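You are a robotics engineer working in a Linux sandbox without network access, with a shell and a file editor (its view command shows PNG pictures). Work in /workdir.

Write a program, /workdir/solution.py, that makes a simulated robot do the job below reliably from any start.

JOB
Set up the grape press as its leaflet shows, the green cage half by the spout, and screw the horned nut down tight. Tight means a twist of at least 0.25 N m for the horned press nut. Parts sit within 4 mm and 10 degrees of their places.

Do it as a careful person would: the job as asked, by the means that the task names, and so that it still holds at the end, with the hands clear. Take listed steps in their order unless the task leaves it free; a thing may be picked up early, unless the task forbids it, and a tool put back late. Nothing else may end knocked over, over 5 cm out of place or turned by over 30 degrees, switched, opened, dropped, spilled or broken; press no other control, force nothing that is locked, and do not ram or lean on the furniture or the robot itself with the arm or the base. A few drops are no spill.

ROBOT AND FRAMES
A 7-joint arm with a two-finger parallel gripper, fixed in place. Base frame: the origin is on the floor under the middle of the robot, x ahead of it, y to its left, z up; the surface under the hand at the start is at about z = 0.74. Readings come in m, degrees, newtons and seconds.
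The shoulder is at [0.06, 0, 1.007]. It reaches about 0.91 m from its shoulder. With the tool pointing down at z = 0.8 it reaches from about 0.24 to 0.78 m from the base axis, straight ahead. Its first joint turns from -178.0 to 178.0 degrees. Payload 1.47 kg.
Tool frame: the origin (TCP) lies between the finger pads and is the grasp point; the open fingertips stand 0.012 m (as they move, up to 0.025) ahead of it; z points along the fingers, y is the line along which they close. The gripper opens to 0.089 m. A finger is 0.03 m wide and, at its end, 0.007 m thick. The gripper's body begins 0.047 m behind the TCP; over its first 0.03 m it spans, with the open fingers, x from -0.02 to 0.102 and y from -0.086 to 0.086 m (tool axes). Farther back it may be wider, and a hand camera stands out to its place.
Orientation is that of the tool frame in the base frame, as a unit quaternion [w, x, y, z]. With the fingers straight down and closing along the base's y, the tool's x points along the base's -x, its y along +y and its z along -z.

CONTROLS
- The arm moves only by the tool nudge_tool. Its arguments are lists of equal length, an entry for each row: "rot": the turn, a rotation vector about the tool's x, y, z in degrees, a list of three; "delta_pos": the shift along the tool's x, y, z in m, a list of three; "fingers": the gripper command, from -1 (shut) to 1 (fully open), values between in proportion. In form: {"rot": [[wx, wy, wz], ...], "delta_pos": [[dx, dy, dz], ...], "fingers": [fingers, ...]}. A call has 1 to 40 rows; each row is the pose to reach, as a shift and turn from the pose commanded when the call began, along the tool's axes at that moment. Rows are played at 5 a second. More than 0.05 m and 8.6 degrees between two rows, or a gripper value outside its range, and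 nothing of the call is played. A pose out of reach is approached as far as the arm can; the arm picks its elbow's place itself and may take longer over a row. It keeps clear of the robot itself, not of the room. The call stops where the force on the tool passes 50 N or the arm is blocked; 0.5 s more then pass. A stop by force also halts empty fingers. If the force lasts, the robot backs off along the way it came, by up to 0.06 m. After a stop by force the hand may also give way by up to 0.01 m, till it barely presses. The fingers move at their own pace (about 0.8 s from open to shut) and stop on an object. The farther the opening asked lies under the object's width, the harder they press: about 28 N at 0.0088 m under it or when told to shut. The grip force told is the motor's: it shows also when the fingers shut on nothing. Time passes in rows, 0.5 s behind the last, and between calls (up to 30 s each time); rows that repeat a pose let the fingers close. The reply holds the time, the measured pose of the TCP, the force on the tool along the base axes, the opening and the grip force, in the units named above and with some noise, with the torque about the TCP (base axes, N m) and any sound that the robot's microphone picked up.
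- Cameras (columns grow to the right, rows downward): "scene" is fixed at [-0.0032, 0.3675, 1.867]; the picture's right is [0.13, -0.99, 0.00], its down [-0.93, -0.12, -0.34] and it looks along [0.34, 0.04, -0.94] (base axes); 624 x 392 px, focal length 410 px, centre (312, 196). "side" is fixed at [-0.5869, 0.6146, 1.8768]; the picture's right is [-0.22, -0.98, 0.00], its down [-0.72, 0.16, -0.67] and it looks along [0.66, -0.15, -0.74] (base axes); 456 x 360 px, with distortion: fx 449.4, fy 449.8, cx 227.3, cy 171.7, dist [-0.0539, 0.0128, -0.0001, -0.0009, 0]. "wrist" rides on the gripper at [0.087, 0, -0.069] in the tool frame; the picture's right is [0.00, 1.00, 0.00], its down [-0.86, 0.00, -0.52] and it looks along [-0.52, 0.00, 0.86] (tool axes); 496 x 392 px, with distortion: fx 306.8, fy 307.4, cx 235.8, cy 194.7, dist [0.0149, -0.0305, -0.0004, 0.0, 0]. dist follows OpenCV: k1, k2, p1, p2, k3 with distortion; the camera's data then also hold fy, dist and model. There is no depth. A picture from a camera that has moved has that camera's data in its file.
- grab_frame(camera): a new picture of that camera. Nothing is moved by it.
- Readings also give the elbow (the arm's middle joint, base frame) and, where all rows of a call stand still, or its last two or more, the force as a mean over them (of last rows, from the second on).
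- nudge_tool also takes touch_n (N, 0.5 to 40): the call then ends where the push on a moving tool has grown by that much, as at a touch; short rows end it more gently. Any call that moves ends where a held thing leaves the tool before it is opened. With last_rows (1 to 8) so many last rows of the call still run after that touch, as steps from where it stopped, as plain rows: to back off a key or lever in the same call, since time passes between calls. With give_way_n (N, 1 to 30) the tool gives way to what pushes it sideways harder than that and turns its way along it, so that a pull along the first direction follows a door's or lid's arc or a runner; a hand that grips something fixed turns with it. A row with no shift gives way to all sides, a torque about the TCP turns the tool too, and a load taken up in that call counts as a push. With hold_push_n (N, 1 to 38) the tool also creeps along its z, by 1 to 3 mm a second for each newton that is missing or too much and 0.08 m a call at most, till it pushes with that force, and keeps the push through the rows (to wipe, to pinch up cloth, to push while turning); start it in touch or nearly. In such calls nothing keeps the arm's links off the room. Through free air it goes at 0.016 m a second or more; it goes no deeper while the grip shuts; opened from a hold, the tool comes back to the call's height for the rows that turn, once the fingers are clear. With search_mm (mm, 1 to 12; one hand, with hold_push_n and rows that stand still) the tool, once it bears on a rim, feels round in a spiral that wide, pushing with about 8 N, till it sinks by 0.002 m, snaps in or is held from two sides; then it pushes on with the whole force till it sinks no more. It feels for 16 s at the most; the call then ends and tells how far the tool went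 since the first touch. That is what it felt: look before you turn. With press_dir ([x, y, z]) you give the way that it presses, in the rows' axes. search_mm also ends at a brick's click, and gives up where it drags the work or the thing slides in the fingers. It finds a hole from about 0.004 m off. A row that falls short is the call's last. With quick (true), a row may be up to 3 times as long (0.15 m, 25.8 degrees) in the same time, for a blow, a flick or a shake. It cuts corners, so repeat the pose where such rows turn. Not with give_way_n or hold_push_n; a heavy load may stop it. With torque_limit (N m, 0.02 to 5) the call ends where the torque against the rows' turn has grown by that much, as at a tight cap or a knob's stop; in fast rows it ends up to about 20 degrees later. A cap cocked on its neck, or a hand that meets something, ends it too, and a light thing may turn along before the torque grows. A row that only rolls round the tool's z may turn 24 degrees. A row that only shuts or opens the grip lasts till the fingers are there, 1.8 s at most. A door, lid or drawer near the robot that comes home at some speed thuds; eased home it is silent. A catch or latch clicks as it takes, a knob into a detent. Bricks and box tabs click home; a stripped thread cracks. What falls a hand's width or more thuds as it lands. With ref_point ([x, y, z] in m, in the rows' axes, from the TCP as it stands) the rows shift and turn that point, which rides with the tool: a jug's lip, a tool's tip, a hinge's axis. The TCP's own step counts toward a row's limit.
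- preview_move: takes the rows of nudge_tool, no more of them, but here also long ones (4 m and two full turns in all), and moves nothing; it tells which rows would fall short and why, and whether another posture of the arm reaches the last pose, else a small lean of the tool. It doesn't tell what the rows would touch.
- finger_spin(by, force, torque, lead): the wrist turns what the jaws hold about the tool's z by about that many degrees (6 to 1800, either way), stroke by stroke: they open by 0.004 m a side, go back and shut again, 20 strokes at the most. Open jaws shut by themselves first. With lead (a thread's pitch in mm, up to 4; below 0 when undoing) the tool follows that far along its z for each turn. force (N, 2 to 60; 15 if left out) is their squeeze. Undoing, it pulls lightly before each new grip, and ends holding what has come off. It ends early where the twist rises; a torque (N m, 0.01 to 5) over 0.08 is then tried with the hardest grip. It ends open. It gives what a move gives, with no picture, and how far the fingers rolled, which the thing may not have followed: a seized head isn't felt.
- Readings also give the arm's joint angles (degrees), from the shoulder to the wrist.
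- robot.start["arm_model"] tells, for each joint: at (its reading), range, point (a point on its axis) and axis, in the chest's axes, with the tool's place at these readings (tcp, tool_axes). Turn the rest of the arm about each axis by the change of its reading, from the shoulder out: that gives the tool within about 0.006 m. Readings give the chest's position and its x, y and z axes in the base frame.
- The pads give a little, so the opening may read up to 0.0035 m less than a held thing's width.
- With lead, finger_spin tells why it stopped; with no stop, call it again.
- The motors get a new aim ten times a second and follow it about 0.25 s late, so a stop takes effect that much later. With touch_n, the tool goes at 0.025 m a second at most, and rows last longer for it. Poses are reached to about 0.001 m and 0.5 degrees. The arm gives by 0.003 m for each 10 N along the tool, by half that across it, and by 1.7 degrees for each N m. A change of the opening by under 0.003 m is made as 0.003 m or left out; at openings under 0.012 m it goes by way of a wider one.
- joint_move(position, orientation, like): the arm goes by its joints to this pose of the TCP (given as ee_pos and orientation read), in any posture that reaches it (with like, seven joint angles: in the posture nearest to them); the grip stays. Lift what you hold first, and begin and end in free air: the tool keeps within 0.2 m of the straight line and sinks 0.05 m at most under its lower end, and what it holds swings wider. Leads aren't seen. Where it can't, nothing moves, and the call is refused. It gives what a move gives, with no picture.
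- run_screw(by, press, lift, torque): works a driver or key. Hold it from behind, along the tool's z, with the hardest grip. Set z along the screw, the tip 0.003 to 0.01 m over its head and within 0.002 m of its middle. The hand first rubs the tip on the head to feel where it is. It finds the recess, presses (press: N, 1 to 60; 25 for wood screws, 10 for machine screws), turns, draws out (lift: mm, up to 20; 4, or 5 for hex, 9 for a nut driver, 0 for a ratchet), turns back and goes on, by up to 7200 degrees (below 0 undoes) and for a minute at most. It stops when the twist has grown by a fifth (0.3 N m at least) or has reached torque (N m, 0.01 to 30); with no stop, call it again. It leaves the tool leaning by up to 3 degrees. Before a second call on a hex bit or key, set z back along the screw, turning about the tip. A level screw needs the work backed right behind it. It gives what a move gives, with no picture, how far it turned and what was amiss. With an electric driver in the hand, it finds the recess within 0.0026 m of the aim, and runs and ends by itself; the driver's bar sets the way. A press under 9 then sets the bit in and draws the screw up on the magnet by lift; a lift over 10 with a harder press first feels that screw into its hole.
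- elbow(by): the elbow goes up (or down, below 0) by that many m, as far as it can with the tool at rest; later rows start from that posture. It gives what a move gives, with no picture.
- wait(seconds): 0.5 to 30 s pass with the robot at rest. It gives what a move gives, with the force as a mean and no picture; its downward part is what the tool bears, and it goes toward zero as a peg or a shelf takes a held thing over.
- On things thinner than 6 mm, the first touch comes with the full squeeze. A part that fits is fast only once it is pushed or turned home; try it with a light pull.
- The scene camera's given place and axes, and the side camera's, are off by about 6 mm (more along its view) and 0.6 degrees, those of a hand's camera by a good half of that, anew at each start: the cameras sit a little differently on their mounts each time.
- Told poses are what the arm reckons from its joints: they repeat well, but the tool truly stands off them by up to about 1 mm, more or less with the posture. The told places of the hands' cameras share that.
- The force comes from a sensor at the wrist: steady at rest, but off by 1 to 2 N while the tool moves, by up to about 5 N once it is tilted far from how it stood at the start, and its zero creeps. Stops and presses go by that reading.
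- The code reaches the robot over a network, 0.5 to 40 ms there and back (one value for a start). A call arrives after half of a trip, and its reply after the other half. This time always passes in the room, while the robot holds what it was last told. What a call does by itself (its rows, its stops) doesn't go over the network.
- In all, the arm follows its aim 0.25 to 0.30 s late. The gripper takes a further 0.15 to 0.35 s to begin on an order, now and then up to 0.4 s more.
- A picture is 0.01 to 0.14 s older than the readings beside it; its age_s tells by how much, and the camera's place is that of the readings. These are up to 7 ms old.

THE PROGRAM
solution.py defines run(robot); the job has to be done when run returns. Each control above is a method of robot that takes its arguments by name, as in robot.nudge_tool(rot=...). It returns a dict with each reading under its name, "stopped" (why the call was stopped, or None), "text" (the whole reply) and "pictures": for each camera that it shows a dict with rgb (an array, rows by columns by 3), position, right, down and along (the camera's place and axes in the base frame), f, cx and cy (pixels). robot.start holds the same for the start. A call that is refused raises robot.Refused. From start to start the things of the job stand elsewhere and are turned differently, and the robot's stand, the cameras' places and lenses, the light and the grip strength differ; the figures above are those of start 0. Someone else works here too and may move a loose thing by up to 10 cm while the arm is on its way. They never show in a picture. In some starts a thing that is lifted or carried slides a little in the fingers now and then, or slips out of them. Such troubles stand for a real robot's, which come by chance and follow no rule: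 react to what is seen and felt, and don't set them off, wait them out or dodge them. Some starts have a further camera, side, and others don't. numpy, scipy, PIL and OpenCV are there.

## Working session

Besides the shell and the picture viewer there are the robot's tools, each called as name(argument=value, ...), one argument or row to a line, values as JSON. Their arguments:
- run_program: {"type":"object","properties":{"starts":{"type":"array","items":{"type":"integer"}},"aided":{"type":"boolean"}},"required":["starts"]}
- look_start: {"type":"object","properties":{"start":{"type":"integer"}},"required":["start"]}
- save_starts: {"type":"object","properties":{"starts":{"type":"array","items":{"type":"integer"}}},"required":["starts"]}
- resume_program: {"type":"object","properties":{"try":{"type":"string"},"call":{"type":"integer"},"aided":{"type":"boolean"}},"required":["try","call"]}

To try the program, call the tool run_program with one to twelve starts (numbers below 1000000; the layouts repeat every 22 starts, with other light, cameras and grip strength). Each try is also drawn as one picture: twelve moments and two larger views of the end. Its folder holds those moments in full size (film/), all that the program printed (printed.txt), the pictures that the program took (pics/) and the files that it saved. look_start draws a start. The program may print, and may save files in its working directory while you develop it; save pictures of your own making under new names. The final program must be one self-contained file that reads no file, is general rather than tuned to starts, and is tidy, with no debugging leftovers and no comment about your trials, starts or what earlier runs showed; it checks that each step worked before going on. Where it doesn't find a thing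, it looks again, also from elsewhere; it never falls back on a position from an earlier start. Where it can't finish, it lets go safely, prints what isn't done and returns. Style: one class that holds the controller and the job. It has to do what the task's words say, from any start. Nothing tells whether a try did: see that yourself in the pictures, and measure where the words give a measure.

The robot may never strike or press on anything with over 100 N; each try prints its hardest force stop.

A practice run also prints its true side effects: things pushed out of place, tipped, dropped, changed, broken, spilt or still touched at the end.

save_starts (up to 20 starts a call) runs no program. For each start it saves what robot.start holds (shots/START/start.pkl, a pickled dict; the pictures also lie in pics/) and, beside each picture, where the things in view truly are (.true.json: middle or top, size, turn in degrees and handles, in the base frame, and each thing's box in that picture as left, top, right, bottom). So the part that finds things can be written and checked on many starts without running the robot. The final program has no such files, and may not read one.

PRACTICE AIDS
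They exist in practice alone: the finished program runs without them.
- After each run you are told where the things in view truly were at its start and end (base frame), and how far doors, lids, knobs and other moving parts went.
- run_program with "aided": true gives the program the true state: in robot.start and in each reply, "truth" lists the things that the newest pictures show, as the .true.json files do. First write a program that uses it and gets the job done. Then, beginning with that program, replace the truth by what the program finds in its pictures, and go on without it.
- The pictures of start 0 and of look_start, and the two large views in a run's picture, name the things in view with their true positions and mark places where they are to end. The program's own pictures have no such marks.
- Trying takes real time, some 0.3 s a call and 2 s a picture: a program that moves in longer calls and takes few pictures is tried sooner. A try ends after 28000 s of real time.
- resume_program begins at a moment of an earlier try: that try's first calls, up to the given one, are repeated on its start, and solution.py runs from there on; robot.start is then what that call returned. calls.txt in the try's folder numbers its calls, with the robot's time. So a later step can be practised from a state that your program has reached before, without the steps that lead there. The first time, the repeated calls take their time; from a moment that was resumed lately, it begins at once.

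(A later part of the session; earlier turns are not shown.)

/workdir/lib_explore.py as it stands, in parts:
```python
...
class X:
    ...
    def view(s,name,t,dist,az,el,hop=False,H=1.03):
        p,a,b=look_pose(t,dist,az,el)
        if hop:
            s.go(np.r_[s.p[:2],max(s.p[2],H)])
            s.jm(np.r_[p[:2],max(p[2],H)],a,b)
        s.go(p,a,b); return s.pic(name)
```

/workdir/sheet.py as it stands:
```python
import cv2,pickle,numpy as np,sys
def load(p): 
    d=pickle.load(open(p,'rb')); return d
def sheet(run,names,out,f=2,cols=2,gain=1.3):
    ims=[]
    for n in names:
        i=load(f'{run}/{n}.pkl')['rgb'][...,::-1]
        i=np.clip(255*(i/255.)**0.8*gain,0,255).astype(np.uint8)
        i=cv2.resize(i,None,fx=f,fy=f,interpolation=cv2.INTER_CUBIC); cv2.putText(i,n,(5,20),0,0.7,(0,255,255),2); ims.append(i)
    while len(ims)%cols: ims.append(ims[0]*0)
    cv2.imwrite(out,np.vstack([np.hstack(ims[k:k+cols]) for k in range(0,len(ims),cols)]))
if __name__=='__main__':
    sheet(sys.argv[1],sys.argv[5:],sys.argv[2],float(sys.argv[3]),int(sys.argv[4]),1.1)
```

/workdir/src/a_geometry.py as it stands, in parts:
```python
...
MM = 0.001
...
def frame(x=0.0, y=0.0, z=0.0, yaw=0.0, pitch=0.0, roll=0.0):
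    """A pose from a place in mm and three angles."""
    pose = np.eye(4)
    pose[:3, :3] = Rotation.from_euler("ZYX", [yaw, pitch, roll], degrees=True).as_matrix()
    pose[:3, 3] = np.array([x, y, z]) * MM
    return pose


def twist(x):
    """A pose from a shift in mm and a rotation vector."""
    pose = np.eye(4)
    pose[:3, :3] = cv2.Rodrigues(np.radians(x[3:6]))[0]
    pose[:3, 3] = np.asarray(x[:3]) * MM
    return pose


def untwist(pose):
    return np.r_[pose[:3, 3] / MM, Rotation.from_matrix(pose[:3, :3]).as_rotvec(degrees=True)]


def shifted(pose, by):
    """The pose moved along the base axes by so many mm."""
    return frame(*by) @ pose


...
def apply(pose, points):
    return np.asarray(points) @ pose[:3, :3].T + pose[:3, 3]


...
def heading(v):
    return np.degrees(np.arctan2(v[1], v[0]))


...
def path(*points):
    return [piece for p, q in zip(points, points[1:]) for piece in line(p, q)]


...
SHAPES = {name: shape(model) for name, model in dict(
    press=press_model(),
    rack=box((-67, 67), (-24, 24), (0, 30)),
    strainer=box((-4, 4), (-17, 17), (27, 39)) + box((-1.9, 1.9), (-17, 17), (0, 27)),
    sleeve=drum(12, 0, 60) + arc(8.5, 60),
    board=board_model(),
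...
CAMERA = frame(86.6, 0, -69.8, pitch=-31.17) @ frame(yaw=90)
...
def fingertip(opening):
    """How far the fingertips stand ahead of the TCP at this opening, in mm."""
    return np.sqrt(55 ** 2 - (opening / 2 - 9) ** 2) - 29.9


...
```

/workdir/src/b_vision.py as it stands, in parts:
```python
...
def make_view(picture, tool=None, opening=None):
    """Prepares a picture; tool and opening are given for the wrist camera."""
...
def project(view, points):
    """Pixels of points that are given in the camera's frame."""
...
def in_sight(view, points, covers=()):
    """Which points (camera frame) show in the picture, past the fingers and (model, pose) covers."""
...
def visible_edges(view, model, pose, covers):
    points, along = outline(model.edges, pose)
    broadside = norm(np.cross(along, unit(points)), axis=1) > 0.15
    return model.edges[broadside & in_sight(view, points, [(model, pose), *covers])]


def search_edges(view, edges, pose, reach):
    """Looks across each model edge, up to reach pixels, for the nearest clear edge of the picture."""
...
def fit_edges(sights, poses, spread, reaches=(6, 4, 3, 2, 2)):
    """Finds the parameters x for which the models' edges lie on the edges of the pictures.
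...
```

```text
[ 58.3  44.2   0.   47.8  -1.4  92.9 -16.6] [56.9, 44.1, 3.1, 48.0, -3.7, 92.7, -15.6] None 16.1 [ 0.3  0.  -0.1]
[  38.4   14.4    0.    99.6   32.4   72.8 -108.2] [38.1, 14.3, 0.4, 99.7, 32.2, 72.7, -108.1] None 19.7 [ 0.2 -0.4 -0.2]
[  54.3   15.1    0.    93.4    5.    80.2 -151.8] [51.7, 15.2, 3.0, 93.3, 4.3, 80.2, -151.6] None 22.3 [-0.1  0.9  0.4]
[100.5  -2.1   0.  122.5 -34.7  44.3  72.5] [83.6, -2.2, 16.7, 122.5, -33.7, 44.0, 71.8] None 28.5 [ 0.1 -0.2  0.5]
[ 86.4  16.5   0.  100.8 -28.2  40.4  54.5] [84.8, 16.6, 1.8, 100.7, -28.8, 40.5, 55.1] None 30.9 [0.9 0.2 0.5]
[ 69.8  -6.3   0.  130.4 -21.8  28.1  36.6] [72.6, -6.5, -2.8, 130.7, -22.4, 28.0, 37.0] None 33.2 [-0.2 -1.1 -0.1]
[ 71.7 -35.    0.  154.5 -20.5  32.9  36.3] [72.4, -35.0, -0.6, 154.6, -21.4, 32.9, 37.0] None 35.6 [-0.3 -0.2 -0.1]
[ 36.2 -38.8   0.  157.6  13.5  31.7 -23.5] [36.0, -38.9, 0.2, 157.6, 13.6, 31.8, -23.5] None 38.6 [-0.3 -0.4 -0.1]
[ 34.5  -8.5   0.  133.2  18.1  26.3 -29.6] [34.7, -8.3, -0.1, 133.1, 17.7, 26.4, -29.3] None 41.1 [ 0.3  0.5 -0.3]
[ 18.7  10.5   0.  109.4  27.   36.  -49.9] [19.7, 10.7, -1.1, 109.1, 27.2, 36.4, -50.1] None 43.5 [ 0.5 -0.9 -0.4]
[  6.8 -12.9   0.  134.5  33.4  39.7 -65.7] [7.1, -12.9, -0.3, 134.5, 33.4, 39.7, -65.9] None 45.8 [ 0.2 -0.5 -0.2]

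start 9: the program ran to its end; ended at 49 s after 42 calls; force stops 0; side effects: none; picture: runs/009_start9/film.png
truly, at the start (base frame, m): black-banded cage half middle [0.3, 0.71, 0.781], turned -46.0 degrees; green-banded cage half middle [0.121, 0.6, 0.781], turned -43.0 degrees; half-moon board middle [0.544, 0.44, 0.756], turned -41.0 degrees; half-moon board middle [0.694, 0.209, 0.756], turned -44.0 degrees; press block middle [0.444, 0.286, 0.752], turned 56.0 degrees; press block middle [0.481, 0.244, 0.752], turned 43.0 degrees; press block middle [0.533, 0.228, 0.752], turned 51.0 degrees; press block middle [0.622, 0.307, 0.752], turned 45.0 degrees; press block middle [0.581, 0.156, 0.752], turned 43.0 degrees; press block middle [0.592, 0.076, 0.752], turned 26.0 degrees; spindle sleeve middle [0.252, 0.287, 0.77], turned -82.0 degrees; red pressure plate middle [0.099, 0.481, 0.75], turned -36.0 degrees; brass thrust ring middle [0.228, 0.439, 0.744], turned -8.0 degrees; cage pin middle [0.428, 0.144, 0.779], turned -45.0 degrees; cage pin middle [0.459, 0.114, 0.779], turned -45.0 degrees; brass spout strainer middle [0.495, 0.078, 0.775], turned 45.0 degrees
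truly, at the end (base frame, m): black-banded cage half middle [0.3, 0.71, 0.781], turned -46.0 degrees; green-banded cage half middle [0.121, 0.6, 0.781], turned -43.0 degrees; half-moon board middle [0.544, 0.44, 0.756], turned -41.0 degrees; half-moon board middle [0.694, 0.209, 0.756], turned -44.0 degrees; press block middle [0.444, 0.286, 0.752], turned 56.0 degrees; press block middle [0.481, 0.244, 0.752], turned 43.0 degrees; press block middle [0.533, 0.228, 0.752], turned 51.0 degrees; press block middle [0.622, 0.307, 0.752], turned 45.0 degrees; press block middle [0.581, 0.156, 0.752], turned 43.0 degrees; press block middle [0.592, 0.076, 0.752], turned 26.0 degrees; spindle sleeve middle [0.252, 0.287, 0.77], turned -82.0 degrees; red pressure plate middle [0.099, 0.481, 0.75], turned -36.0 degrees; brass thrust ring middle [0.228, 0.439, 0.744], turned -8.0 degrees; cage pin middle [0.428, 0.144, 0.779], turned -45.0 degrees; cage pin middle [0.459, 0.114, 0.779], turned -45.0 degrees; brass spout strainer middle [0.495, 0.078, 0.775], turned 45.0 degrees
hint 0.87724173 (np.float64(0.38000000000000067), np.float64(0.44000000000000117)) 220
[ 54.  -16.6   0.  126.7   0.   38.9   0. ] [52.6, -16.6, 1.2, 126.7, 0.8, 38.9, -0.7] None 4.2 [-0.1  0.2  0. ]
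press 0.91493666 (np.float64(0.37200000000000066), np.float64(0.4480000000000012)) 230
[ 48.9   1.4   0.  109.4   0.   69.2 134.9] [43.5, 1.5, 5.5, 109.3, -0.2, 69.3, 135.2] None 9.1 [ 0.1 -0.2 -0.4]
[ 72.6   4.6   0.  115.2 -40.7  59.7  99.7] [69.7, 4.7, 3.1, 115.1, -41.0, 60.1, 100.0] None 11.8 [-0.4 -0.  -0.1]
[ 58.6  45.1   0.   46.1  -1.3  93.6 -15.4] [57.4, 45.2, 2.8, 46.1, -3.3, 93.7, -14.8] None 15.9 [-0.4 -0.  -0. ]
[  39.1   13.8    0.   100.6   32.7   71.7 -107.1] [39.2, 13.6, -0.1, 100.8, 32.9, 71.5, -107.0] None 19.6 [-0.1  0.   0. ]
[  54.9   15.3    0.    93.2    5.2   80.1 -150.4] [51.0, 15.3, 4.4, 93.3, 4.2, 79.9, -149.7] None 22.2 [ 0.1  0.1 -0.3]
[101.   -1.2   0.  121.4 -34.7  44.6  72.8] [83.9, -1.3, 17.0, 121.6, -34.2, 44.3, 72.4] None 28.4 [-0.4 -0.4 -0.1]
[ 86.9  17.3   0.   99.7 -28.2  40.9  54.8] [85.6, 17.4, 1.5, 99.7, -28.7, 41.0, 55.1] None 30.7 [-0.6  0.1 -0.5]
[ 70.5  -5.7   0.  129.8 -22.3  28.4  37.6] [73.3, -5.8, -2.8, 129.8, -22.7, 28.6, 37.7] None 33.2 [ 0.2 -0.3  0.1]
[ 72.6 -34.2   0.  154.  -21.3  33.1  37.7] [73.1, -34.3, -0.5, 154.0, -21.9, 33.2, 38.3] None 35.7 [ 0.3 -0.3 -0.1]
[ 37.2 -39.    0.  157.8  12.6  31.5 -21.8] [37.2, -39.0, -0.1, 157.8, 13.0, 31.4, -22.1] None 38.8 [ 0.6 -0.1 -0.3]
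[ 35.2  -8.7   0.  133.5  17.4  26.1 -28.4] [35.2, -8.6, 0.0, 133.4, 17.7, 26.2, -28.5] None 41.2 [0.3 0.1 0. ]
[ 19.3  10.1   0.  110.   26.8  35.6 -49.3] [19.9, 10.0, -0.3, 110.4, 26.8, 35.2, -49.0] None 44.3 [-1.3  1.7 -0.6]
[  7.5 -13.6   0.  135.2  33.2  39.4 -65. ] [8.1, -13.6, -0.3, 135.4, 33.1, 39.0, -64.7] None 47.5 [ 0.2  1.3 -0.4]

start 10: the program ran to its end; ended at 45 s after 42 calls; force stops 0; side effects: none; picture: runs/009_start10/film.png
truly, at the start (base frame, m): black-banded cage half middle [0.22, 0.726, 0.781], turned -48.0 degrees; green-banded cage half middle [0.152, 0.614, 0.781], turned -40.0 degrees; half-moon board middle [0.538, 0.379, 0.756], turned -60.0 degrees; half-moon board middle [0.689, 0.221, 0.756], turned -28.0 degrees; press block middle [0.406, 0.291, 0.752], turned 37.0 degrees; press block middle [0.47, 0.252, 0.752], turned 48.0 degrees; press block middle [0.495, 0.207, 0.752], turned 49.0 degrees; press block middle [0.553, 0.188, 0.752], turned 48.0 degrees; press block middle [0.591, 0.151, 0.752], turned 44.0 degrees; press block middle [0.638, 0.06, 0.752], turned 40.0 degrees; spindle sleeve middle [0.361, 0.324, 0.77], turned -69.0 degrees; red pressure plate middle [0.111, 0.503, 0.75], turned -42.0 degrees; brass thrust ring middle [0.174, 0.44, 0.744], turned -74.0 degrees; cage pin middle [0.428, 0.144, 0.779], turned -45.0 degrees; cage pin middle [0.459, 0.114, 0.779], turned -45.0 degrees; brass spout strainer middle [0.495, 0.078, 0.775], turned 45.0 degrees
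truly, at the end (base frame, m): black-banded cage half middle [0.22, 0.726, 0.781], turned -48.0 degrees; green-banded cage half middle [0.152, 0.614, 0.781], turned -40.0 degrees; half-moon board middle [0.538, 0.379, 0.756], turned -60.0 degrees; half-moon board middle [0.689, 0.221, 0.756], turned -28.0 degrees; press block middle [0.406, 0.291, 0.752], turned 37.0 degrees; press block middle [0.47, 0.252, 0.752], turned 48.0 degrees; press block middle [0.495, 0.207, 0.752], turned 49.0 degrees; press block middle [0.553, 0.188, 0.752], turned 48.0 degrees; press block middle [0.591, 0.151, 0.752], turned 44.0 degrees; press block middle [0.638, 0.06, 0.752], turned 40.0 degrees; spindle sleeve middle [0.361, 0.324, 0.77], turned -69.0 degrees; red pressure plate middle [0.111, 0.503, 0.75], turned -42.0 degrees; brass thrust ring middle [0.174, 0.44, 0.744], turned -74.0 degrees; cage pin middle [0.428, 0.144, 0.779], turned -45.0 degrees; cage pin middle [0.459, 0.114, 0.779], turned -45.0 degrees; brass spout strainer middle [0.495, 0.078, 0.775], turned 45.0 degrees
hint 0.8793801 (np.float64(0.37200000000000066), np.float64(0.44000000000000117)) 280
[ 54.7 -17.5   0.  127.5   0.   39.   -0. ] [52.2, -17.5, 2.2, 127.5, 1.1, 39.0, -0.9] None 4.0 [ 0.4 -0.1  0. ]
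press 0.9244651 (np.float64(0.38000000000000067), np.float64(0.44400000000000117)) 220
[ 47.8   1.9   0.  108.8   0.   69.3 133.1] [40.9, 2.0, 6.9, 108.8, -0.2, 69.2, 133.5] None 8.7 [0.3 0.1 0. ]
[ 71.3   3.9   0.  116.2 -41.   58.3  98.4] [71.3, 3.8, 0.0, 116.2, -41.0, 58.3, 98.5] None 11.2 [ 0.3 -0.2  0.8]
[ 58.   45.2   0.   45.9  -1.4  93.6 -16.7] [57.4, 45.3, 1.2, 45.7, -2.3, 93.7, -16.5] None 15.2 [-0.1  0.5  0.2]
[  38.2   14.9    0.    99.    32.4   73.  -108.1] [37.6, 14.8, 0.6, 99.1, 32.3, 72.8, -108.0] None 18.7 [ 0.4 -0.2 -0.6]
[  54.    15.6    0.    92.8    4.9   80.4 -151.9] [52.4, 15.6, 1.9, 92.8, 4.2, 80.3, -151.7] None 21.3 [-0.2  0.4  0.3]
[ 98.6  10.5   0.  106.5 -34.4  51.   77.8] [95.7, 10.6, 3.3, 106.4, -35.4, 51.5, 78.2] None 27.5 [-0.9 -0.1 -0.2]
[ 84.6  26.7   0.   85.5 -28.9  48.4  60.3] [83.9, 26.8, 0.9, 85.2, -28.9, 49.0, 60.0] None 29.6 [-0.7 -0.2  0.4]
[ 70.9  -0.7   0.  123.1 -28.5  33.7  51.5] [72.8, -0.8, -1.8, 123.2, -28.6, 33.7, 51.5] None 32.2 [-0.1 -0.5 -0.5]
[ 76.8 -26.4   0.  146.9 -30.2  37.8  57.4] [74.1, -26.8, 2.5, 147.3, -28.4, 36.9, 56.2] None 34.5 [-0.7 -0.3  0.4]
[ 42.8 -44.9   0.  161.4  -2.6  32.6   4.6] [43.0, -44.8, -0.4, 161.4, -2.8, 32.5, 4.4] None 37.2 [ 0.3 -0.7 -0.8]
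[ 35.5 -14.3   0.  139.7   5.7  23.8  -9.1] [36.0, -14.1, -0.5, 139.4, 5.6, 24.0, -9.2] None 39.7 [ 0.8 -0.1 -0.4]
[ 17.6   0.7   0.  122.4  23.2  29.9 -39.9] [21.8, 0.8, -4.3, 122.3, 23.0, 30.0, -39.5] None 42.0 [ 0.2  0.  -0.1]
[  6.9 -27.2   0.  147.9  28.5  36.1 -53. ] [7.0, -27.2, -0.1, 147.9, 28.5, 36.0, -52.8] None 44.3 [ 0.1 -0.2  0.4]
```

```bash
cd /workdir && ls runs && cat runs/*_start6/printed.txt
```

```text
003_start0
004_start8
005_start7
006_start7
007_start7
008_start8
009_start0
009_start1
009_start10
009_start2
009_start3
009_start4
009_start5
009_start6
009_start7
009_start8
009_start9
hint 0.890982 (np.float64(0.36800000000000066), np.float64(0.4560000000000012)) 230
[ 55.9 -15.4   0.  125.6   0.   38.8  -0. ] [53.9, -15.3, 1.9, 125.4, 0.9, 39.1, -0.6] None 5.1 [-0.   0.1 -0.2]
press 0.9352359 (np.float64(0.37600000000000067), np.float64(0.4480000000000012)) 230
[ 48.3   2.3   0.  108.4  -0.   69.3 132.3] [44.0, 2.3, 4.4, 108.3, -0.3, 69.3, 132.7] None 9.8 [ 0.4  0.2 -0.1]
[ 71.8   3.7   0.  116.5 -41.1  57.7  97.8] [69.3, 3.9, 2.7, 116.4, -41.5, 58.0, 98.0] None 12.3 [-0.4  0.3 -0.8]
[ 58.7  45.5   0.   45.5  -1.5  93.7 -17.3] [57.7, 45.9, 2.0, 44.7, -2.8, 94.3, -16.9] None 16.3 [0.4 0.1 0.2]
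[  38.7   15.5    0.    98.1   32.2   73.5 -108.5] [37.6, 15.2, 1.4, 98.5, 31.7, 73.0, -107.9] None 19.8 [0.  0.1 0.1]
[  54.5   15.9    0.    92.5    4.8   80.5 -152.6] [53.3, 15.9, 1.4, 92.4, 4.6, 80.6, -152.3] None 22.4 [-0.2  0.2 -0.1]
[100.4  -1.3   0.  121.7 -34.7  44.3  72.4] [86.2, -1.6, 14.0, 121.8, -33.9, 43.9, 71.6] None 28.6 [-0.2 -0.8  0.3]
[ 86.5  17.3   0.   99.7 -28.1  40.6  54.4] [85.2, 17.3, 1.7, 99.6, -28.9, 41.0, 55.0] None 31.5 [-1.3  0.1  0.2]
[ 70.   -5.5   0.  129.6 -21.9  28.2  36.9] [72.9, -5.4, -2.7, 129.5, -22.5, 28.4, 37.3] None 34.7 [-0.4  0.3 -0.3]
[ 71.9 -33.9   0.  153.9 -20.8  32.6  36.8] [72.5, -33.9, -0.5, 153.9, -21.5, 32.8, 37.1] None 37.0 [-0.4  0.3 -0.8]
[ 36.8 -38.2   0.  157.3  13.1  31.2 -22.6] [36.8, -38.2, 0.1, 157.1, 13.2, 31.5, -22.5] None 39.9 [-0.4  0.6  0.4]
[ 34.9  -8.    0.  132.8  17.7  26.2 -28.9] [34.3, -8.3, 0.7, 132.8, 17.6, 26.5, -28.7] None 43.0 [-0.6 -0.2  1.1]
[ 19.2  10.8   0.  109.1  26.8  35.8 -49.4] [20.1, 10.8, -1.0, 108.9, 26.8, 36.3, -49.3] None 45.2 [-0.6  0.1  0. ]
[  7.5 -12.8   0.  134.5  33.3  39.4 -65.1] [8.0, -12.7, -0.4, 134.3, 32.9, 39.4, -64.6] None 48.2 [ 0.5  1.2 -0.3]
```

```bash
cd /workdir && python3 sheet.py runs/009_start2 v/a.png 1 4 over cal0 cal1 cal2 cal3 cal4 sur0 sur1 sur2 sur3 sur4 sur5 sur6 sur7
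```

```text
(no output)
```

View /workdir/v/a.png

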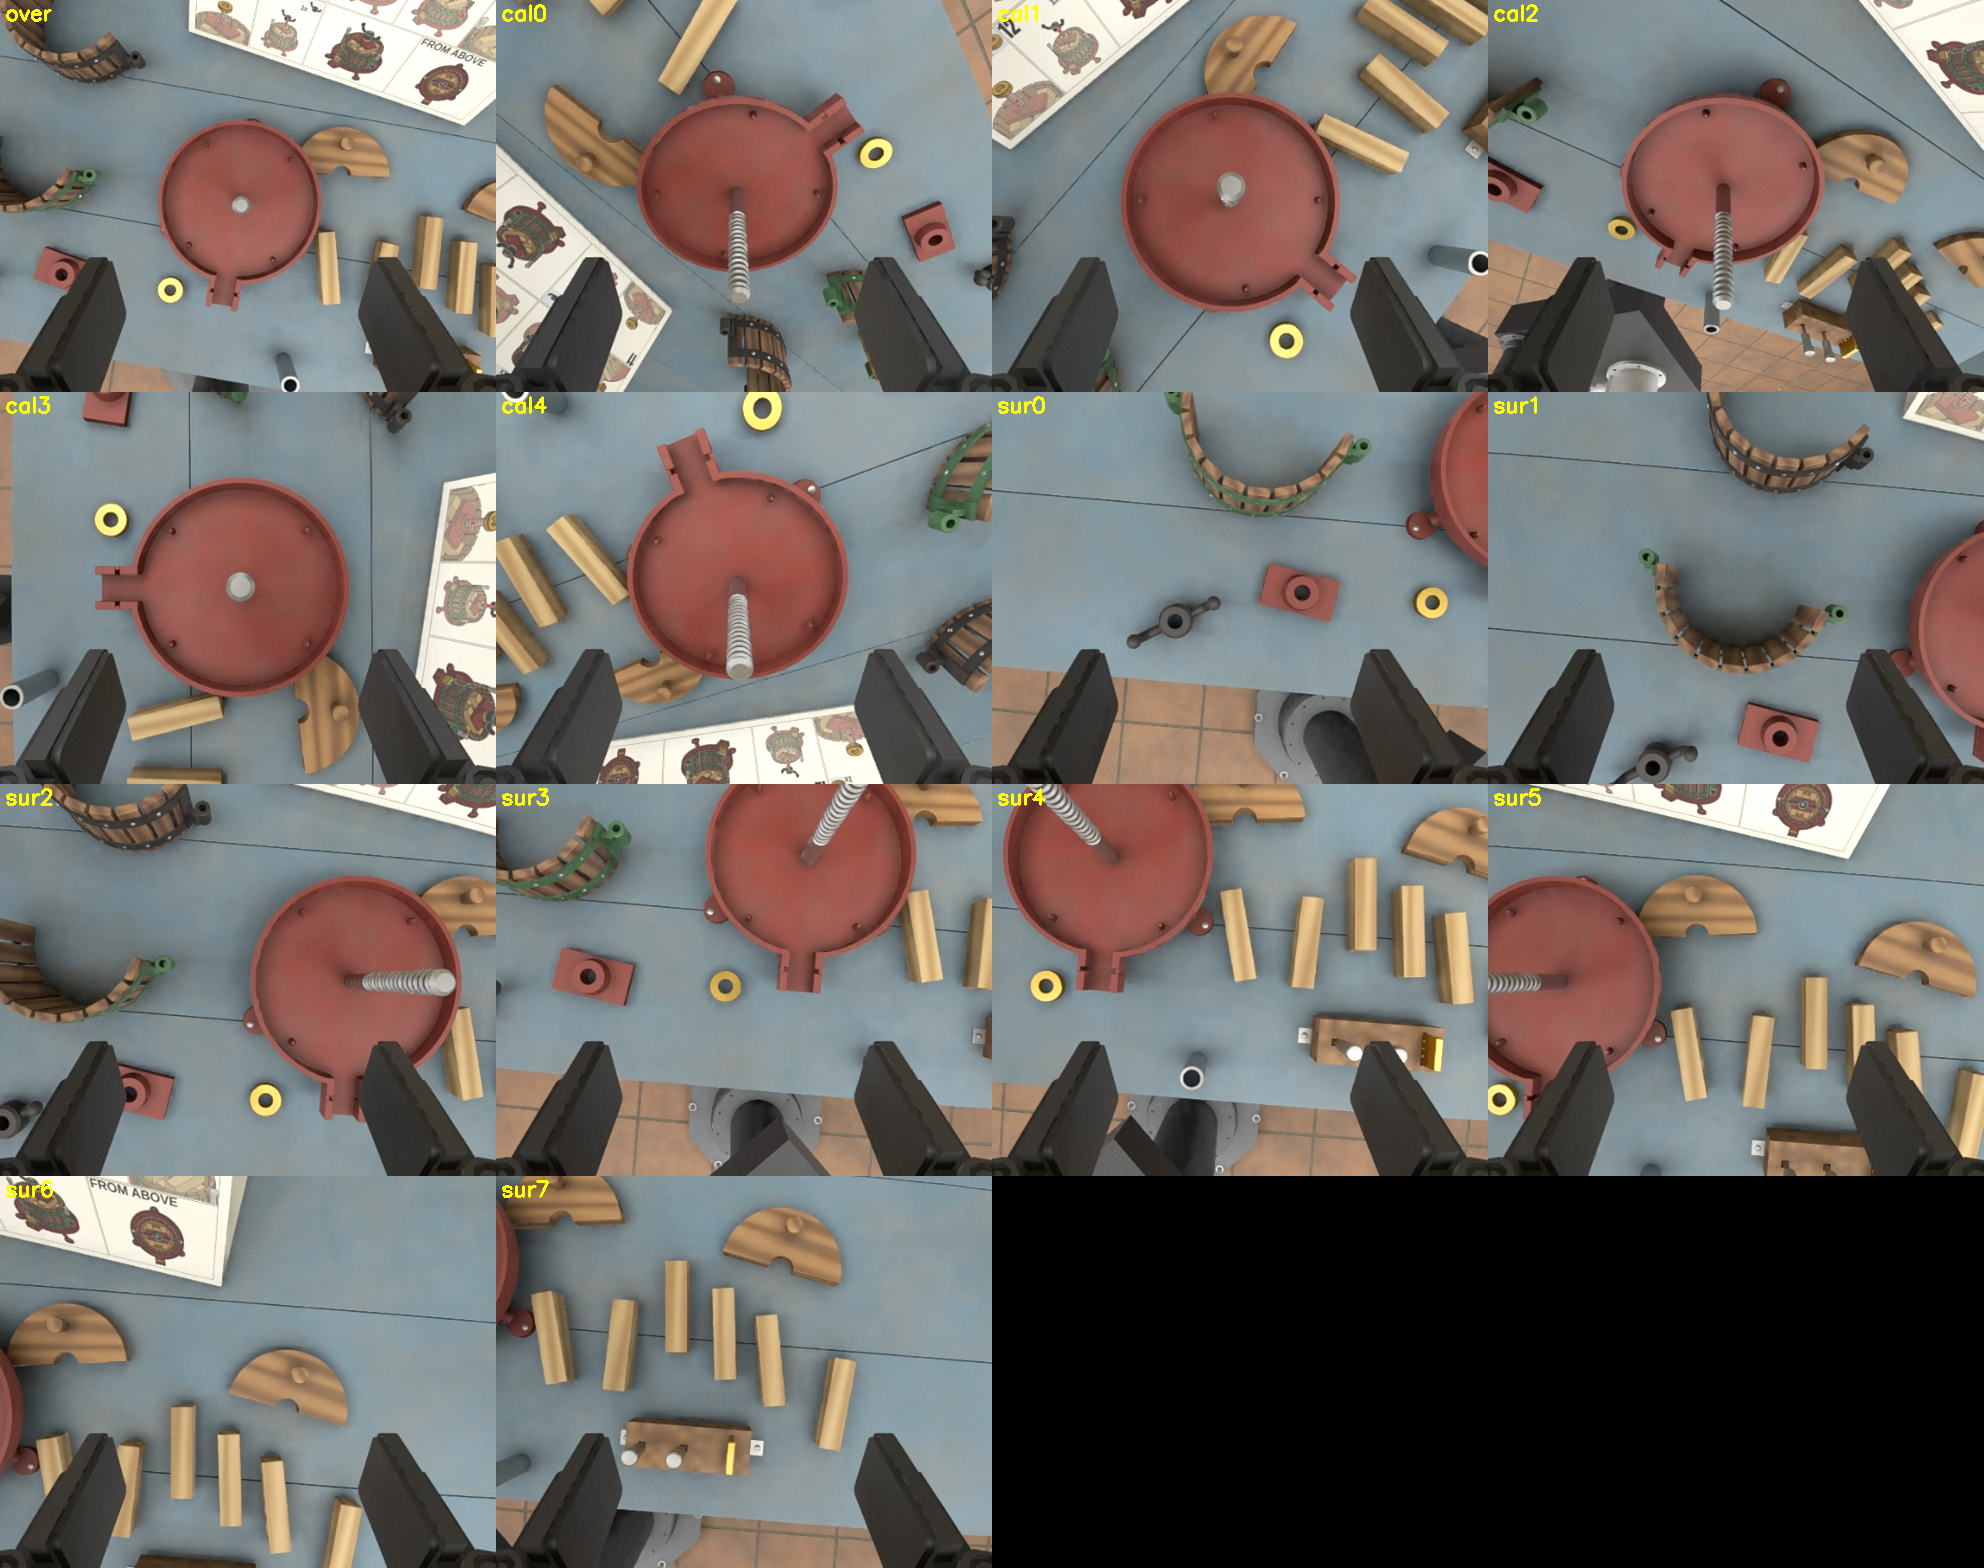

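```bash
cd /workdir && cat > off.py <<'EOF'
import pickle,json,os,sys,time,glob
exec(open('src/a_geometry.py').read()+open('src/b_vision.py').read())
np.set_printoptions(suppress=True,linewidth=170,precision=2)
def load(f):
    d=pickle.load(open(f,'rb'))
    tool=np.eye(4); w,x,y,z=d['q']; tool[:3,:3]=Rotation.from_quat([x,y,z,w]).as_matrix(); tool[:3,3]=d['tcp']
    v=make_view(d,tool,d['width']/MM); v.raw=d['rgb']; v.name=os.path.basename(f)[:-4]; return v
def draw(view, items, f=2, gamma=0.75):
    """items: (model, pose in camera, covers)"""
    im=(255*(view.raw[...,::-1]/255.)**gamma).astype(np.uint8)
    im=cv2.resize(im,None,fx=f,fy=f,interpolation=cv2.INTER_CUBIC)
    for s,T,o in items:
        e=visible_edges(view,s,T,o)
        if not len(e): continue
        uv,n,off,w=search_edges(view,e,T,2)
        for p,a,b in zip(uv,off,w):
            cv2.circle(im,tuple(int(round(c*16)) for c in (p+.5)*f-.5),14,(0,255,0) if abs(a)<0.9 and b>0.4 else (255,0,255),-1,cv2.LINE_AA,4)
    cv2.putText(im,view.name,(4,16),0,0.6,(0,255,255),1)
    return im
def tile(ims,cols,out):
    ims=list(ims)
    while len(ims)%cols: ims.append(ims[0]*0)
    cv2.imwrite(out,np.vstack([np.hstack(ims[k:k+cols]) for k in range(0,len(ims),cols)]))
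NAMES={'black-banded cage half':'black','green-banded cage half':'green','half-moon board':'board','press block':'block','spindle sleeve':'sleeve','red pressure plate':'plate','brass thrust ring':'ring','cage pin':'pin','brass spout strainer':'strainer'}
def true_pose(t):
    k=NAMES[t['name']]; c=np.array(t['centre'])/MM; z=t['foot_top_z'][0]/MM
    if k in('black','green'): return k,frame(c[0],c[1],z,t['yaw']-90)@frame(-37)
    if k=='board': return k,frame(c[0],c[1],z,t['yaw']+90)@frame(-34.5)
    return k,frame(c[0],c[1],z,t['yaw'])
def truth(s):
    out=[]
    for cam in ('scene','side','wrist'):
        for t in json.load(open(f'shots/{s%22}/pics/000_{cam}.true.json'))['things']:
            if t['name'] in NAMES:
                k,T=true_pose(t)
                if not any(k==a and norm(T-b)<1e-6 for a,b in out): out.append((k,T))
    return out
EOF
cat > t1.py <<'EOF'
from off import *
for s in range(11):
    r=f'runs/009_start{s}'; P=pickle.load(open(r+'/P.pk','rb'))
    views=[load(f) for f in [r+'/over.pkl']+sorted(glob.glob(r+'/cal*.pkl'))]
    t=time.time(); M=SHAPES['press']; best=None
    for dy in (-4,0,4):
        Q=P@frame(yaw=dy); v=views[0]
        f=fit_edges([(v,M,[])],lambda x:[inv(v.pose)@Q@twist(x)],[8,8,3,0,0,4],(8,6,4,3,2))
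        if best is None or f.mean>best[0]: best=(f.mean,Q@twist(f.x))
    P=best[1]
    def poses(x): return [inv(shifted(v.told@twist(x[6:12]),x[12+3*i:15+3*i]))@P@twist(x[:6]) for i,v in enumerate(views)]
    f=fit_edges([(v,M,[]) for v in views],poses,[6,6,6,0,0,3]+[4]*3+[.5]*3+[.2]*3*len(views),(9,6,4,3,2,2))
    P=P@twist(f.x[:6]); D=twist(f.x[6:12])
    print(s,round(best[0],2),f.support,P[:3,3]/MM,round(heading(P[:,0]),2),f.x[6:12],abs(f.x[12:]).max().round(2),round(time.time()-t,1))
    pickle.dump((P,D),open(r+'/PD.pk','wb'))
    # colours
    sv=[load(g) for g in sorted(glob.glob(r+'/sur*.pkl'))]
    col={}
    for v in sv:
        v.pose=v.told@D
        L=np.log(v.rgb+8); w=L[...,0]-L[...,2]; rd=L[...,0]-2*L[...,1]+L[...,2]; lum=L.mean(2)
        top=slice(0,250); m=w[top]<np.percentile(w[top],45)
        ref=[np.median(a[top][m]) for a in (w,rd,lum)]
        col.setdefault('ref',[]).append(ref)
        for k,T in truth(s)+[('press',P)]:
            p=dict(black=(75,12,82),green=(75,12,82),board=(30,30,14),block=(0,0,24),sleeve=(0,0,60),plate=(33,0,9),ring=(13,0,9),pin=(0,0,77),strainer=(0,0,39),press=(0,60,36))[k]
            q=apply(inv(v.pose)@T,[np.array(p)*MM])
            if in_sight(v,q)[0]:
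                u=project(v,q)[0].round().astype(int); col.setdefault(k,[]).append([a[u[1],u[0]]-b for a,b in zip((w,rd,lum),ref)])
    print('   ',' '.join(f'{k}{np.median(c,0)}' for k,c in sorted(col.items()) if k not in('black','press')))
EOF
python3 t1.py
```

```text
0 0.81 [0.82 0.7  0.77 0.76 0.78 0.72] [374.74 447.13 739.25] -134.93 [-0.19  2.37  2.71 -0.28  0.16 -0.12] 0.32 0.5
    block[ 0.74 -0.11  0.2 ] board[ 0.9  -0.04 -0.01] green[ 0.73  0.13 -0.23] pin[0.2  0.04 0.67] plate[ 0.84  0.56 -0.13] ref[-0.13 -0.06  4.64] ring[ 1.07 -0.48  0.5 ] sleeve[-0.06  0.03 -1.56] strainer[ 0.76 -0.36  0.56]
1 0.87 [0.87 0.28 0.85 0.84 0.15 0.27] [375.85 446.5  739.07] -134.76 [-3.79 -0.48  2.24 -0.42  0.29 -0.45] 1.16 0.5
    block[ 0.76 -0.1   0.2 ] board[ 0.87 -0.04 -0.  ] green[ 0.73  0.14 -0.3 ] pin[0.22 0.05 0.7 ] plate[ 0.85  0.56 -0.15] ref[-0.14 -0.07  4.71] ring[ 1.22 -0.52  0.32] sleeve[ 0.16  0.   -1.92] strainer[ 0.92 -0.46  0.51]
2 0.81 [0.82 0.75 0.77 0.82 0.78 0.71] [374.27 444.99 740.61] -134.82 [-2.13 -0.4   1.26  0.2  -0.12  0.05] 0.39 0.5
    block[ 0.75 -0.1   0.19] board[ 0.9  -0.02 -0.07] green[ 0.71  0.12 -0.21] pin[0.24 0.06 0.43] plate[ 0.88  0.57 -0.27] ref[-0.18 -0.1   4.78] ring[ 1.16 -0.51  0.37] sleeve[-0.12 -0.05 -1.3 ] strainer[ 0.96 -0.5   0.48]
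3 0.78 [0.79 0.66 0.78 0.74 0.8  0.71] [375.62 445.19 737.79] -134.75 [-1.17 -0.37  2.73  0.26  0.13 -0.38] 0.31 0.4
    block[ 0.74 -0.09  0.17] board[ 0.85 -0.01 -0.03] green[ 0.69  0.14 -0.25] pin[0.21 0.05 0.67] plate[ 0.79  0.55 -0.08] ref[-0.25 -0.11  4.64] ring[ 0.75 -0.36  0.69] sleeve[ 0.06  0.   -1.57] strainer[ 1.06 -0.41  0.42]
4 0.9 [0.91 0.85 0.9  0.88 0.9  0.84] [373.2  444.34 740.29] -135.2 [-1.06 -3.23 -3.82  0.18  0.25  0.06] 0.27 0.5
    block[ 0.72 -0.11  0.2 ] board[ 0.87 -0.04 -0.04] green[ 0.68  0.11 -0.18] pin[0.11 0.03 0.54] plate[ 0.84  0.53 -0.11] ref[ 0.06 -0.07  4.82] ring[ 0.1  -0.06  0.59] sleeve[ 0.16  0.04 -1.52] strainer[ 0.53 -0.35  0.4 ]
5 0.86 [0.86 0.81 0.8  0.85 0.77] [304.4  515.78 740.22] -135.34 [ 1.6   2.44 -6.13  0.12  0.19  0.3 ] 0.12 0.4
    block[ 0.76 -0.1   0.15] board[ 0.87 -0.03 -0.07] green[ 0.74  0.14 -0.27] pin[0.23 0.06 0.56] plate[ 0.87  0.57 -0.22] ref[-0.16 -0.09  4.79] ring[ 1.19 -0.45 -0.02] sleeve[ 0.01  0.02 -1.32] strainer[ 0.71 -0.36  0.47]
6 0.82 [0.84 0.75 0.81 0.81 0.82 0.79] [376.06 446.3  739.87] -134.89 [-3.09  1.61 -3.42  0.41  0.51  0.17] 0.19 0.4
    block[ 0.76 -0.09  0.3 ] board[ 0.88 -0.01 -0.04] green[ 0.71  0.15 -0.38] pin[0.26 0.05 0.6 ] plate[ 0.84  0.55 -0.14] ref[-0.12 -0.09  4.6 ] ring[ 1.22 -0.5   0.47] sleeve[-0.15 -0.01 -1.43] strainer[ 0.66 -0.29  0.71]
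7 0.89 [0.9  0.84 0.88 0.85 0.87 0.84] [529.22  -0.67 740.29] -179.92 [-1.    0.78 -2.    0.18  0.3   0.32] 0.23 0.5
    block[ 0.76 -0.09  0.22] board[ 0.88 -0.03  0.05] green[ 0.69  0.14 -0.21] plate[ 0.8   0.54 -0.09] ref[-0.27 -0.09  4.69] ring[ 1.2  -0.47  0.33]
8 0.87 [0.89 0.82 0.88 0.84 0.87 0.8 ] [375.5  445.22 739.85] -135.05 [-0.58  0.18  2.64  0.38 -0.27 -0.42] 0.14 0.5
    block[ 0.74 -0.1   0.31] board[ 0.87 -0.   -0.13] green[ 0.73  0.15 -0.29] pin[0.23 0.06 0.62] plate[ 0.81  0.53 -0.09] ref[-0.14 -0.12  4.8 ] ring[ 0.99 -0.51  0.22] sleeve[-0.04  0.   -1.52] strainer[ 0.37 -0.07  0.62]
9 0.8 [0.8  0.73 0.77 0.8  0.8  0.66] [375.09 444.71 740.11] -135.01 [ 3.79  0.24  1.94  0.18 -0.05 -0.04] 0.21 0.5
    block[ 0.75 -0.1   0.21] board[ 0.87 -0.01 -0.02] green[ 0.72  0.14 -0.28] pin[0.24 0.06 0.5 ] plate[ 0.88  0.56 -0.28] ref[-0.01 -0.06  4.7 ] ring[ 1.27 -0.51 -0.03] sleeve[-0.09 -0.03 -1.46] strainer[ 0.84 -0.43  0.51]
10 0.85 [0.86 0.78 0.84 0.81 0.87 0.78] [374.94 444.86 739.56] -135.01 [-0.2   1.03  0.88  0.05 -0.46 -0.29] 0.18 0.5
    block[ 0.73 -0.1   0.2 ] board[ 0.86 -0.01 -0.05] green[ 0.69  0.15 -0.27] pin[0.21 0.05 0.65] plate[ 0.82  0.52 -0.12] ref[-0.11 -0.11  4.72] ring[ 0.9  -0.48  0.55] sleeve[ 0.08  0.02 -1.5 ] strainer[ 1.02 -0.52  0.45]
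```

```bash
cd /workdir && cat > t2.py <<'EOF'
from off import *
ims=[]
for s in (4,8):
    r=f'runs/009_start{s}'; P,D=pickle.load(open(r+'/PD.pk','rb'))
    vs=[load(f) for f in glob.glob(r+'/*.pkl')]
    im=np.mean([v.raw for v in vs],0); v=vs[0]; v.pose=v.told@D
    im=(255*(im/255.)**0.5).clip(0,255).astype(np.uint8)[...,::-1]
    f=6; im=cv2.resize(im,None,fx=f,fy=f,interpolation=cv2.INTER_CUBIC)
    T=inv(v.pose)@v.tool; h=v.opening/2; t=fingertip(v.opening)
    for sg in (1,-1):
        for y in (h,h+6):
            pts=np.array([(15,sg*y,t),(-15,sg*y,t),(-15,sg*y,t-40),(15,sg*y,t-40)])*MM
            uv=(project(v,apply(T,pts))+.5)*f-.5
            cv2.polylines(im,[(uv*16).astype(np.int32)],True,(0,255,255),1,cv2.LINE_AA,4)
    im=im[235*f:]
    ims.append(np.hstack([im[:,:150*f],im[:,330*f:480*f]]))
    print(untwist(inv(CAMERA)@inv(v.tool)@v.told))
tile(ims,1,'v/a.png')
EOF
python3 t2.py
```

```text
[-0.1   0.91 -0.31  0.08  0.09  0.13]
[ 0.43 -1.04  0.09 -0.   -0.01 -0.04]
```

View /workdir/v/a.png

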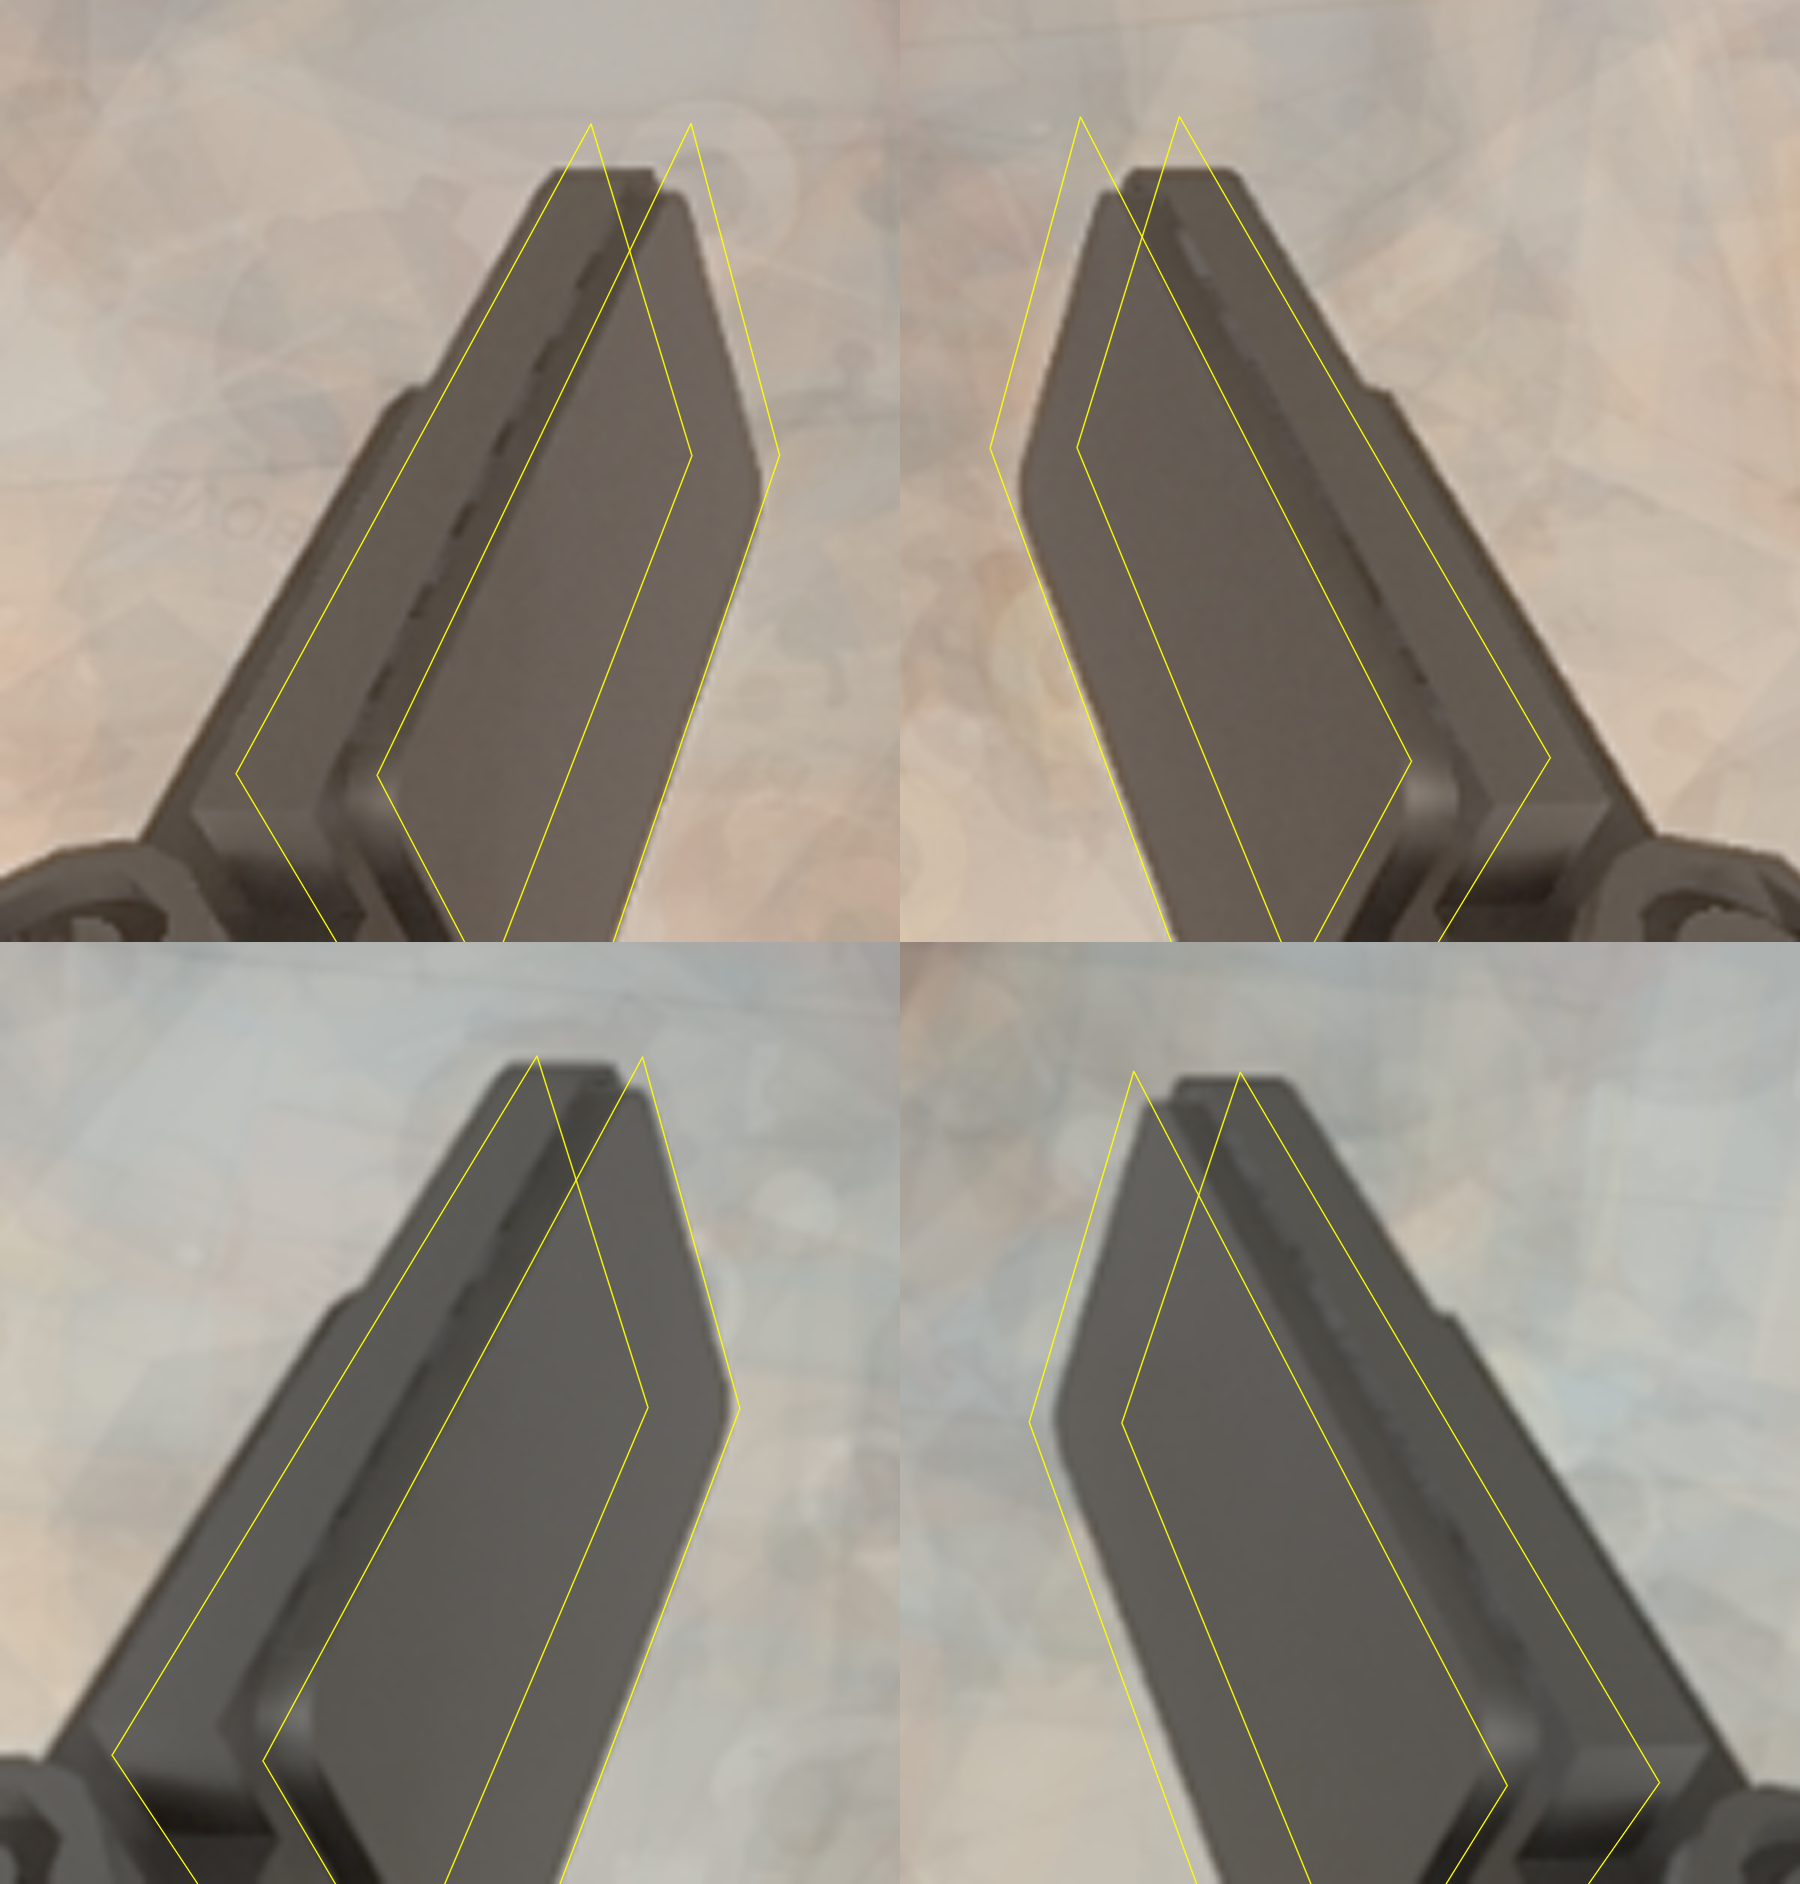

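```bash
cd /workdir && cat > t2.py <<'EOF'
from off import *
for s in range(11):
    r=f'runs/009_start{s}'
    vs=[load(f) for f in glob.glob(r+'/*.pkl')]
    X=np.array([untwist(inv(CAMERA)@inv(v.tool)@v.told) for v in vs])
    print(s,X.mean(0),X.std(0),vs[0].focal,vs[0].centre,vs[0].opening)
d=pickle.load(open(r+'/cal1.pkl','rb')); print({k:v for k,v in d.items() if k!='rgb'})
EOF
python3 t2.py
```

```text
0 [-0.47 -0.54 -0.06 -0.01 -0.03 -0.06] [0.47 0.44 0.17 0.05 0.06 0.04] [306.8 307.4] [235.8 194.7] 88.9
1 [-0.28  0.29 -0.16  0.06 -0.01 -0.05] [0.51 0.49 0.21 0.04 0.05 0.04] [306.8 307.4] [235.8 194.7] 88.9
2 [ 0.55 -0.14 -0.02  0.03  0.01 -0.  ] [0.52 0.33 0.14 0.04 0.04 0.05] [306.8 307.4] [235.8 194.7] 88.8
3 [ 0.21  0.19 -0.08  0.07 -0.03 -0.02] [0.42 0.47 0.28 0.06 0.06 0.05] [306.8 307.4] [235.8 194.7] 88.8
4 [ 0.01  0.37 -0.26  0.04 -0.03  0.1 ] [0.52 0.55 0.24 0.04 0.06 0.04] [306.8 307.4] [235.8 194.7] 88.7
5 [-0.25  0.01 -0.1   0.1   0.08 -0.03] [0.32 0.36 0.22 0.09 0.07 0.06] [306.8 307.4] [235.8 194.7] 88.8
6 [ 0.2  -0.85 -0.14  0.04  0.02 -0.07] [0.46 0.71 0.18 0.04 0.04 0.04] [306.8 307.4] [235.8 194.7] 88.7
7 [ 0.33 -0.24  0.07 -0.03 -0.03 -0.01] [0.5  0.38 0.14 0.09 0.08 0.04] [306.8 307.4] [235.8 194.7] 88.9
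8 [ 0.45 -0.67 -0.17  0.02 -0.02  0.02] [0.42 0.47 0.12 0.04 0.04 0.04] [306.8 307.4] [235.8 194.7] 88.9
9 [-0.37 -0.4  -0.05  0.02  0.06 -0.06] [0.49 0.34 0.16 0.05 0.06 0.03] [306.8 307.4] [235.8 194.7] 88.8
10 [ 0.19  0.05 -0.03  0.06  0.03 -0.03] [0.47 0.36 0.22 0.06 0.07 0.04] [306.8 307.4] [235.8 194.7] 88.8
{'position': array([0.36, 0.44, 1.09]), 'right': array([-0.09, -1.  , -0.  ]), 'down': array([-0.99,  0.09, -0.07]), 'along': array([ 0.07, -0.  , -1.  ]), 'f': 306.8, 'cx': 235.8, 'cy': 194.7, 'fy': 307.4, 'dist': array([ 0.01, -0.03, -0.  ,  0.  ,  0.  ]), 'model': 'radial', 'age_s': 0.048, 'tcp': [0.3294, 0.4487, 0.9822], 'q': [0.014, 0.953, -0.045, 0.3], 'width': 0.0888, 'truth': None}
```

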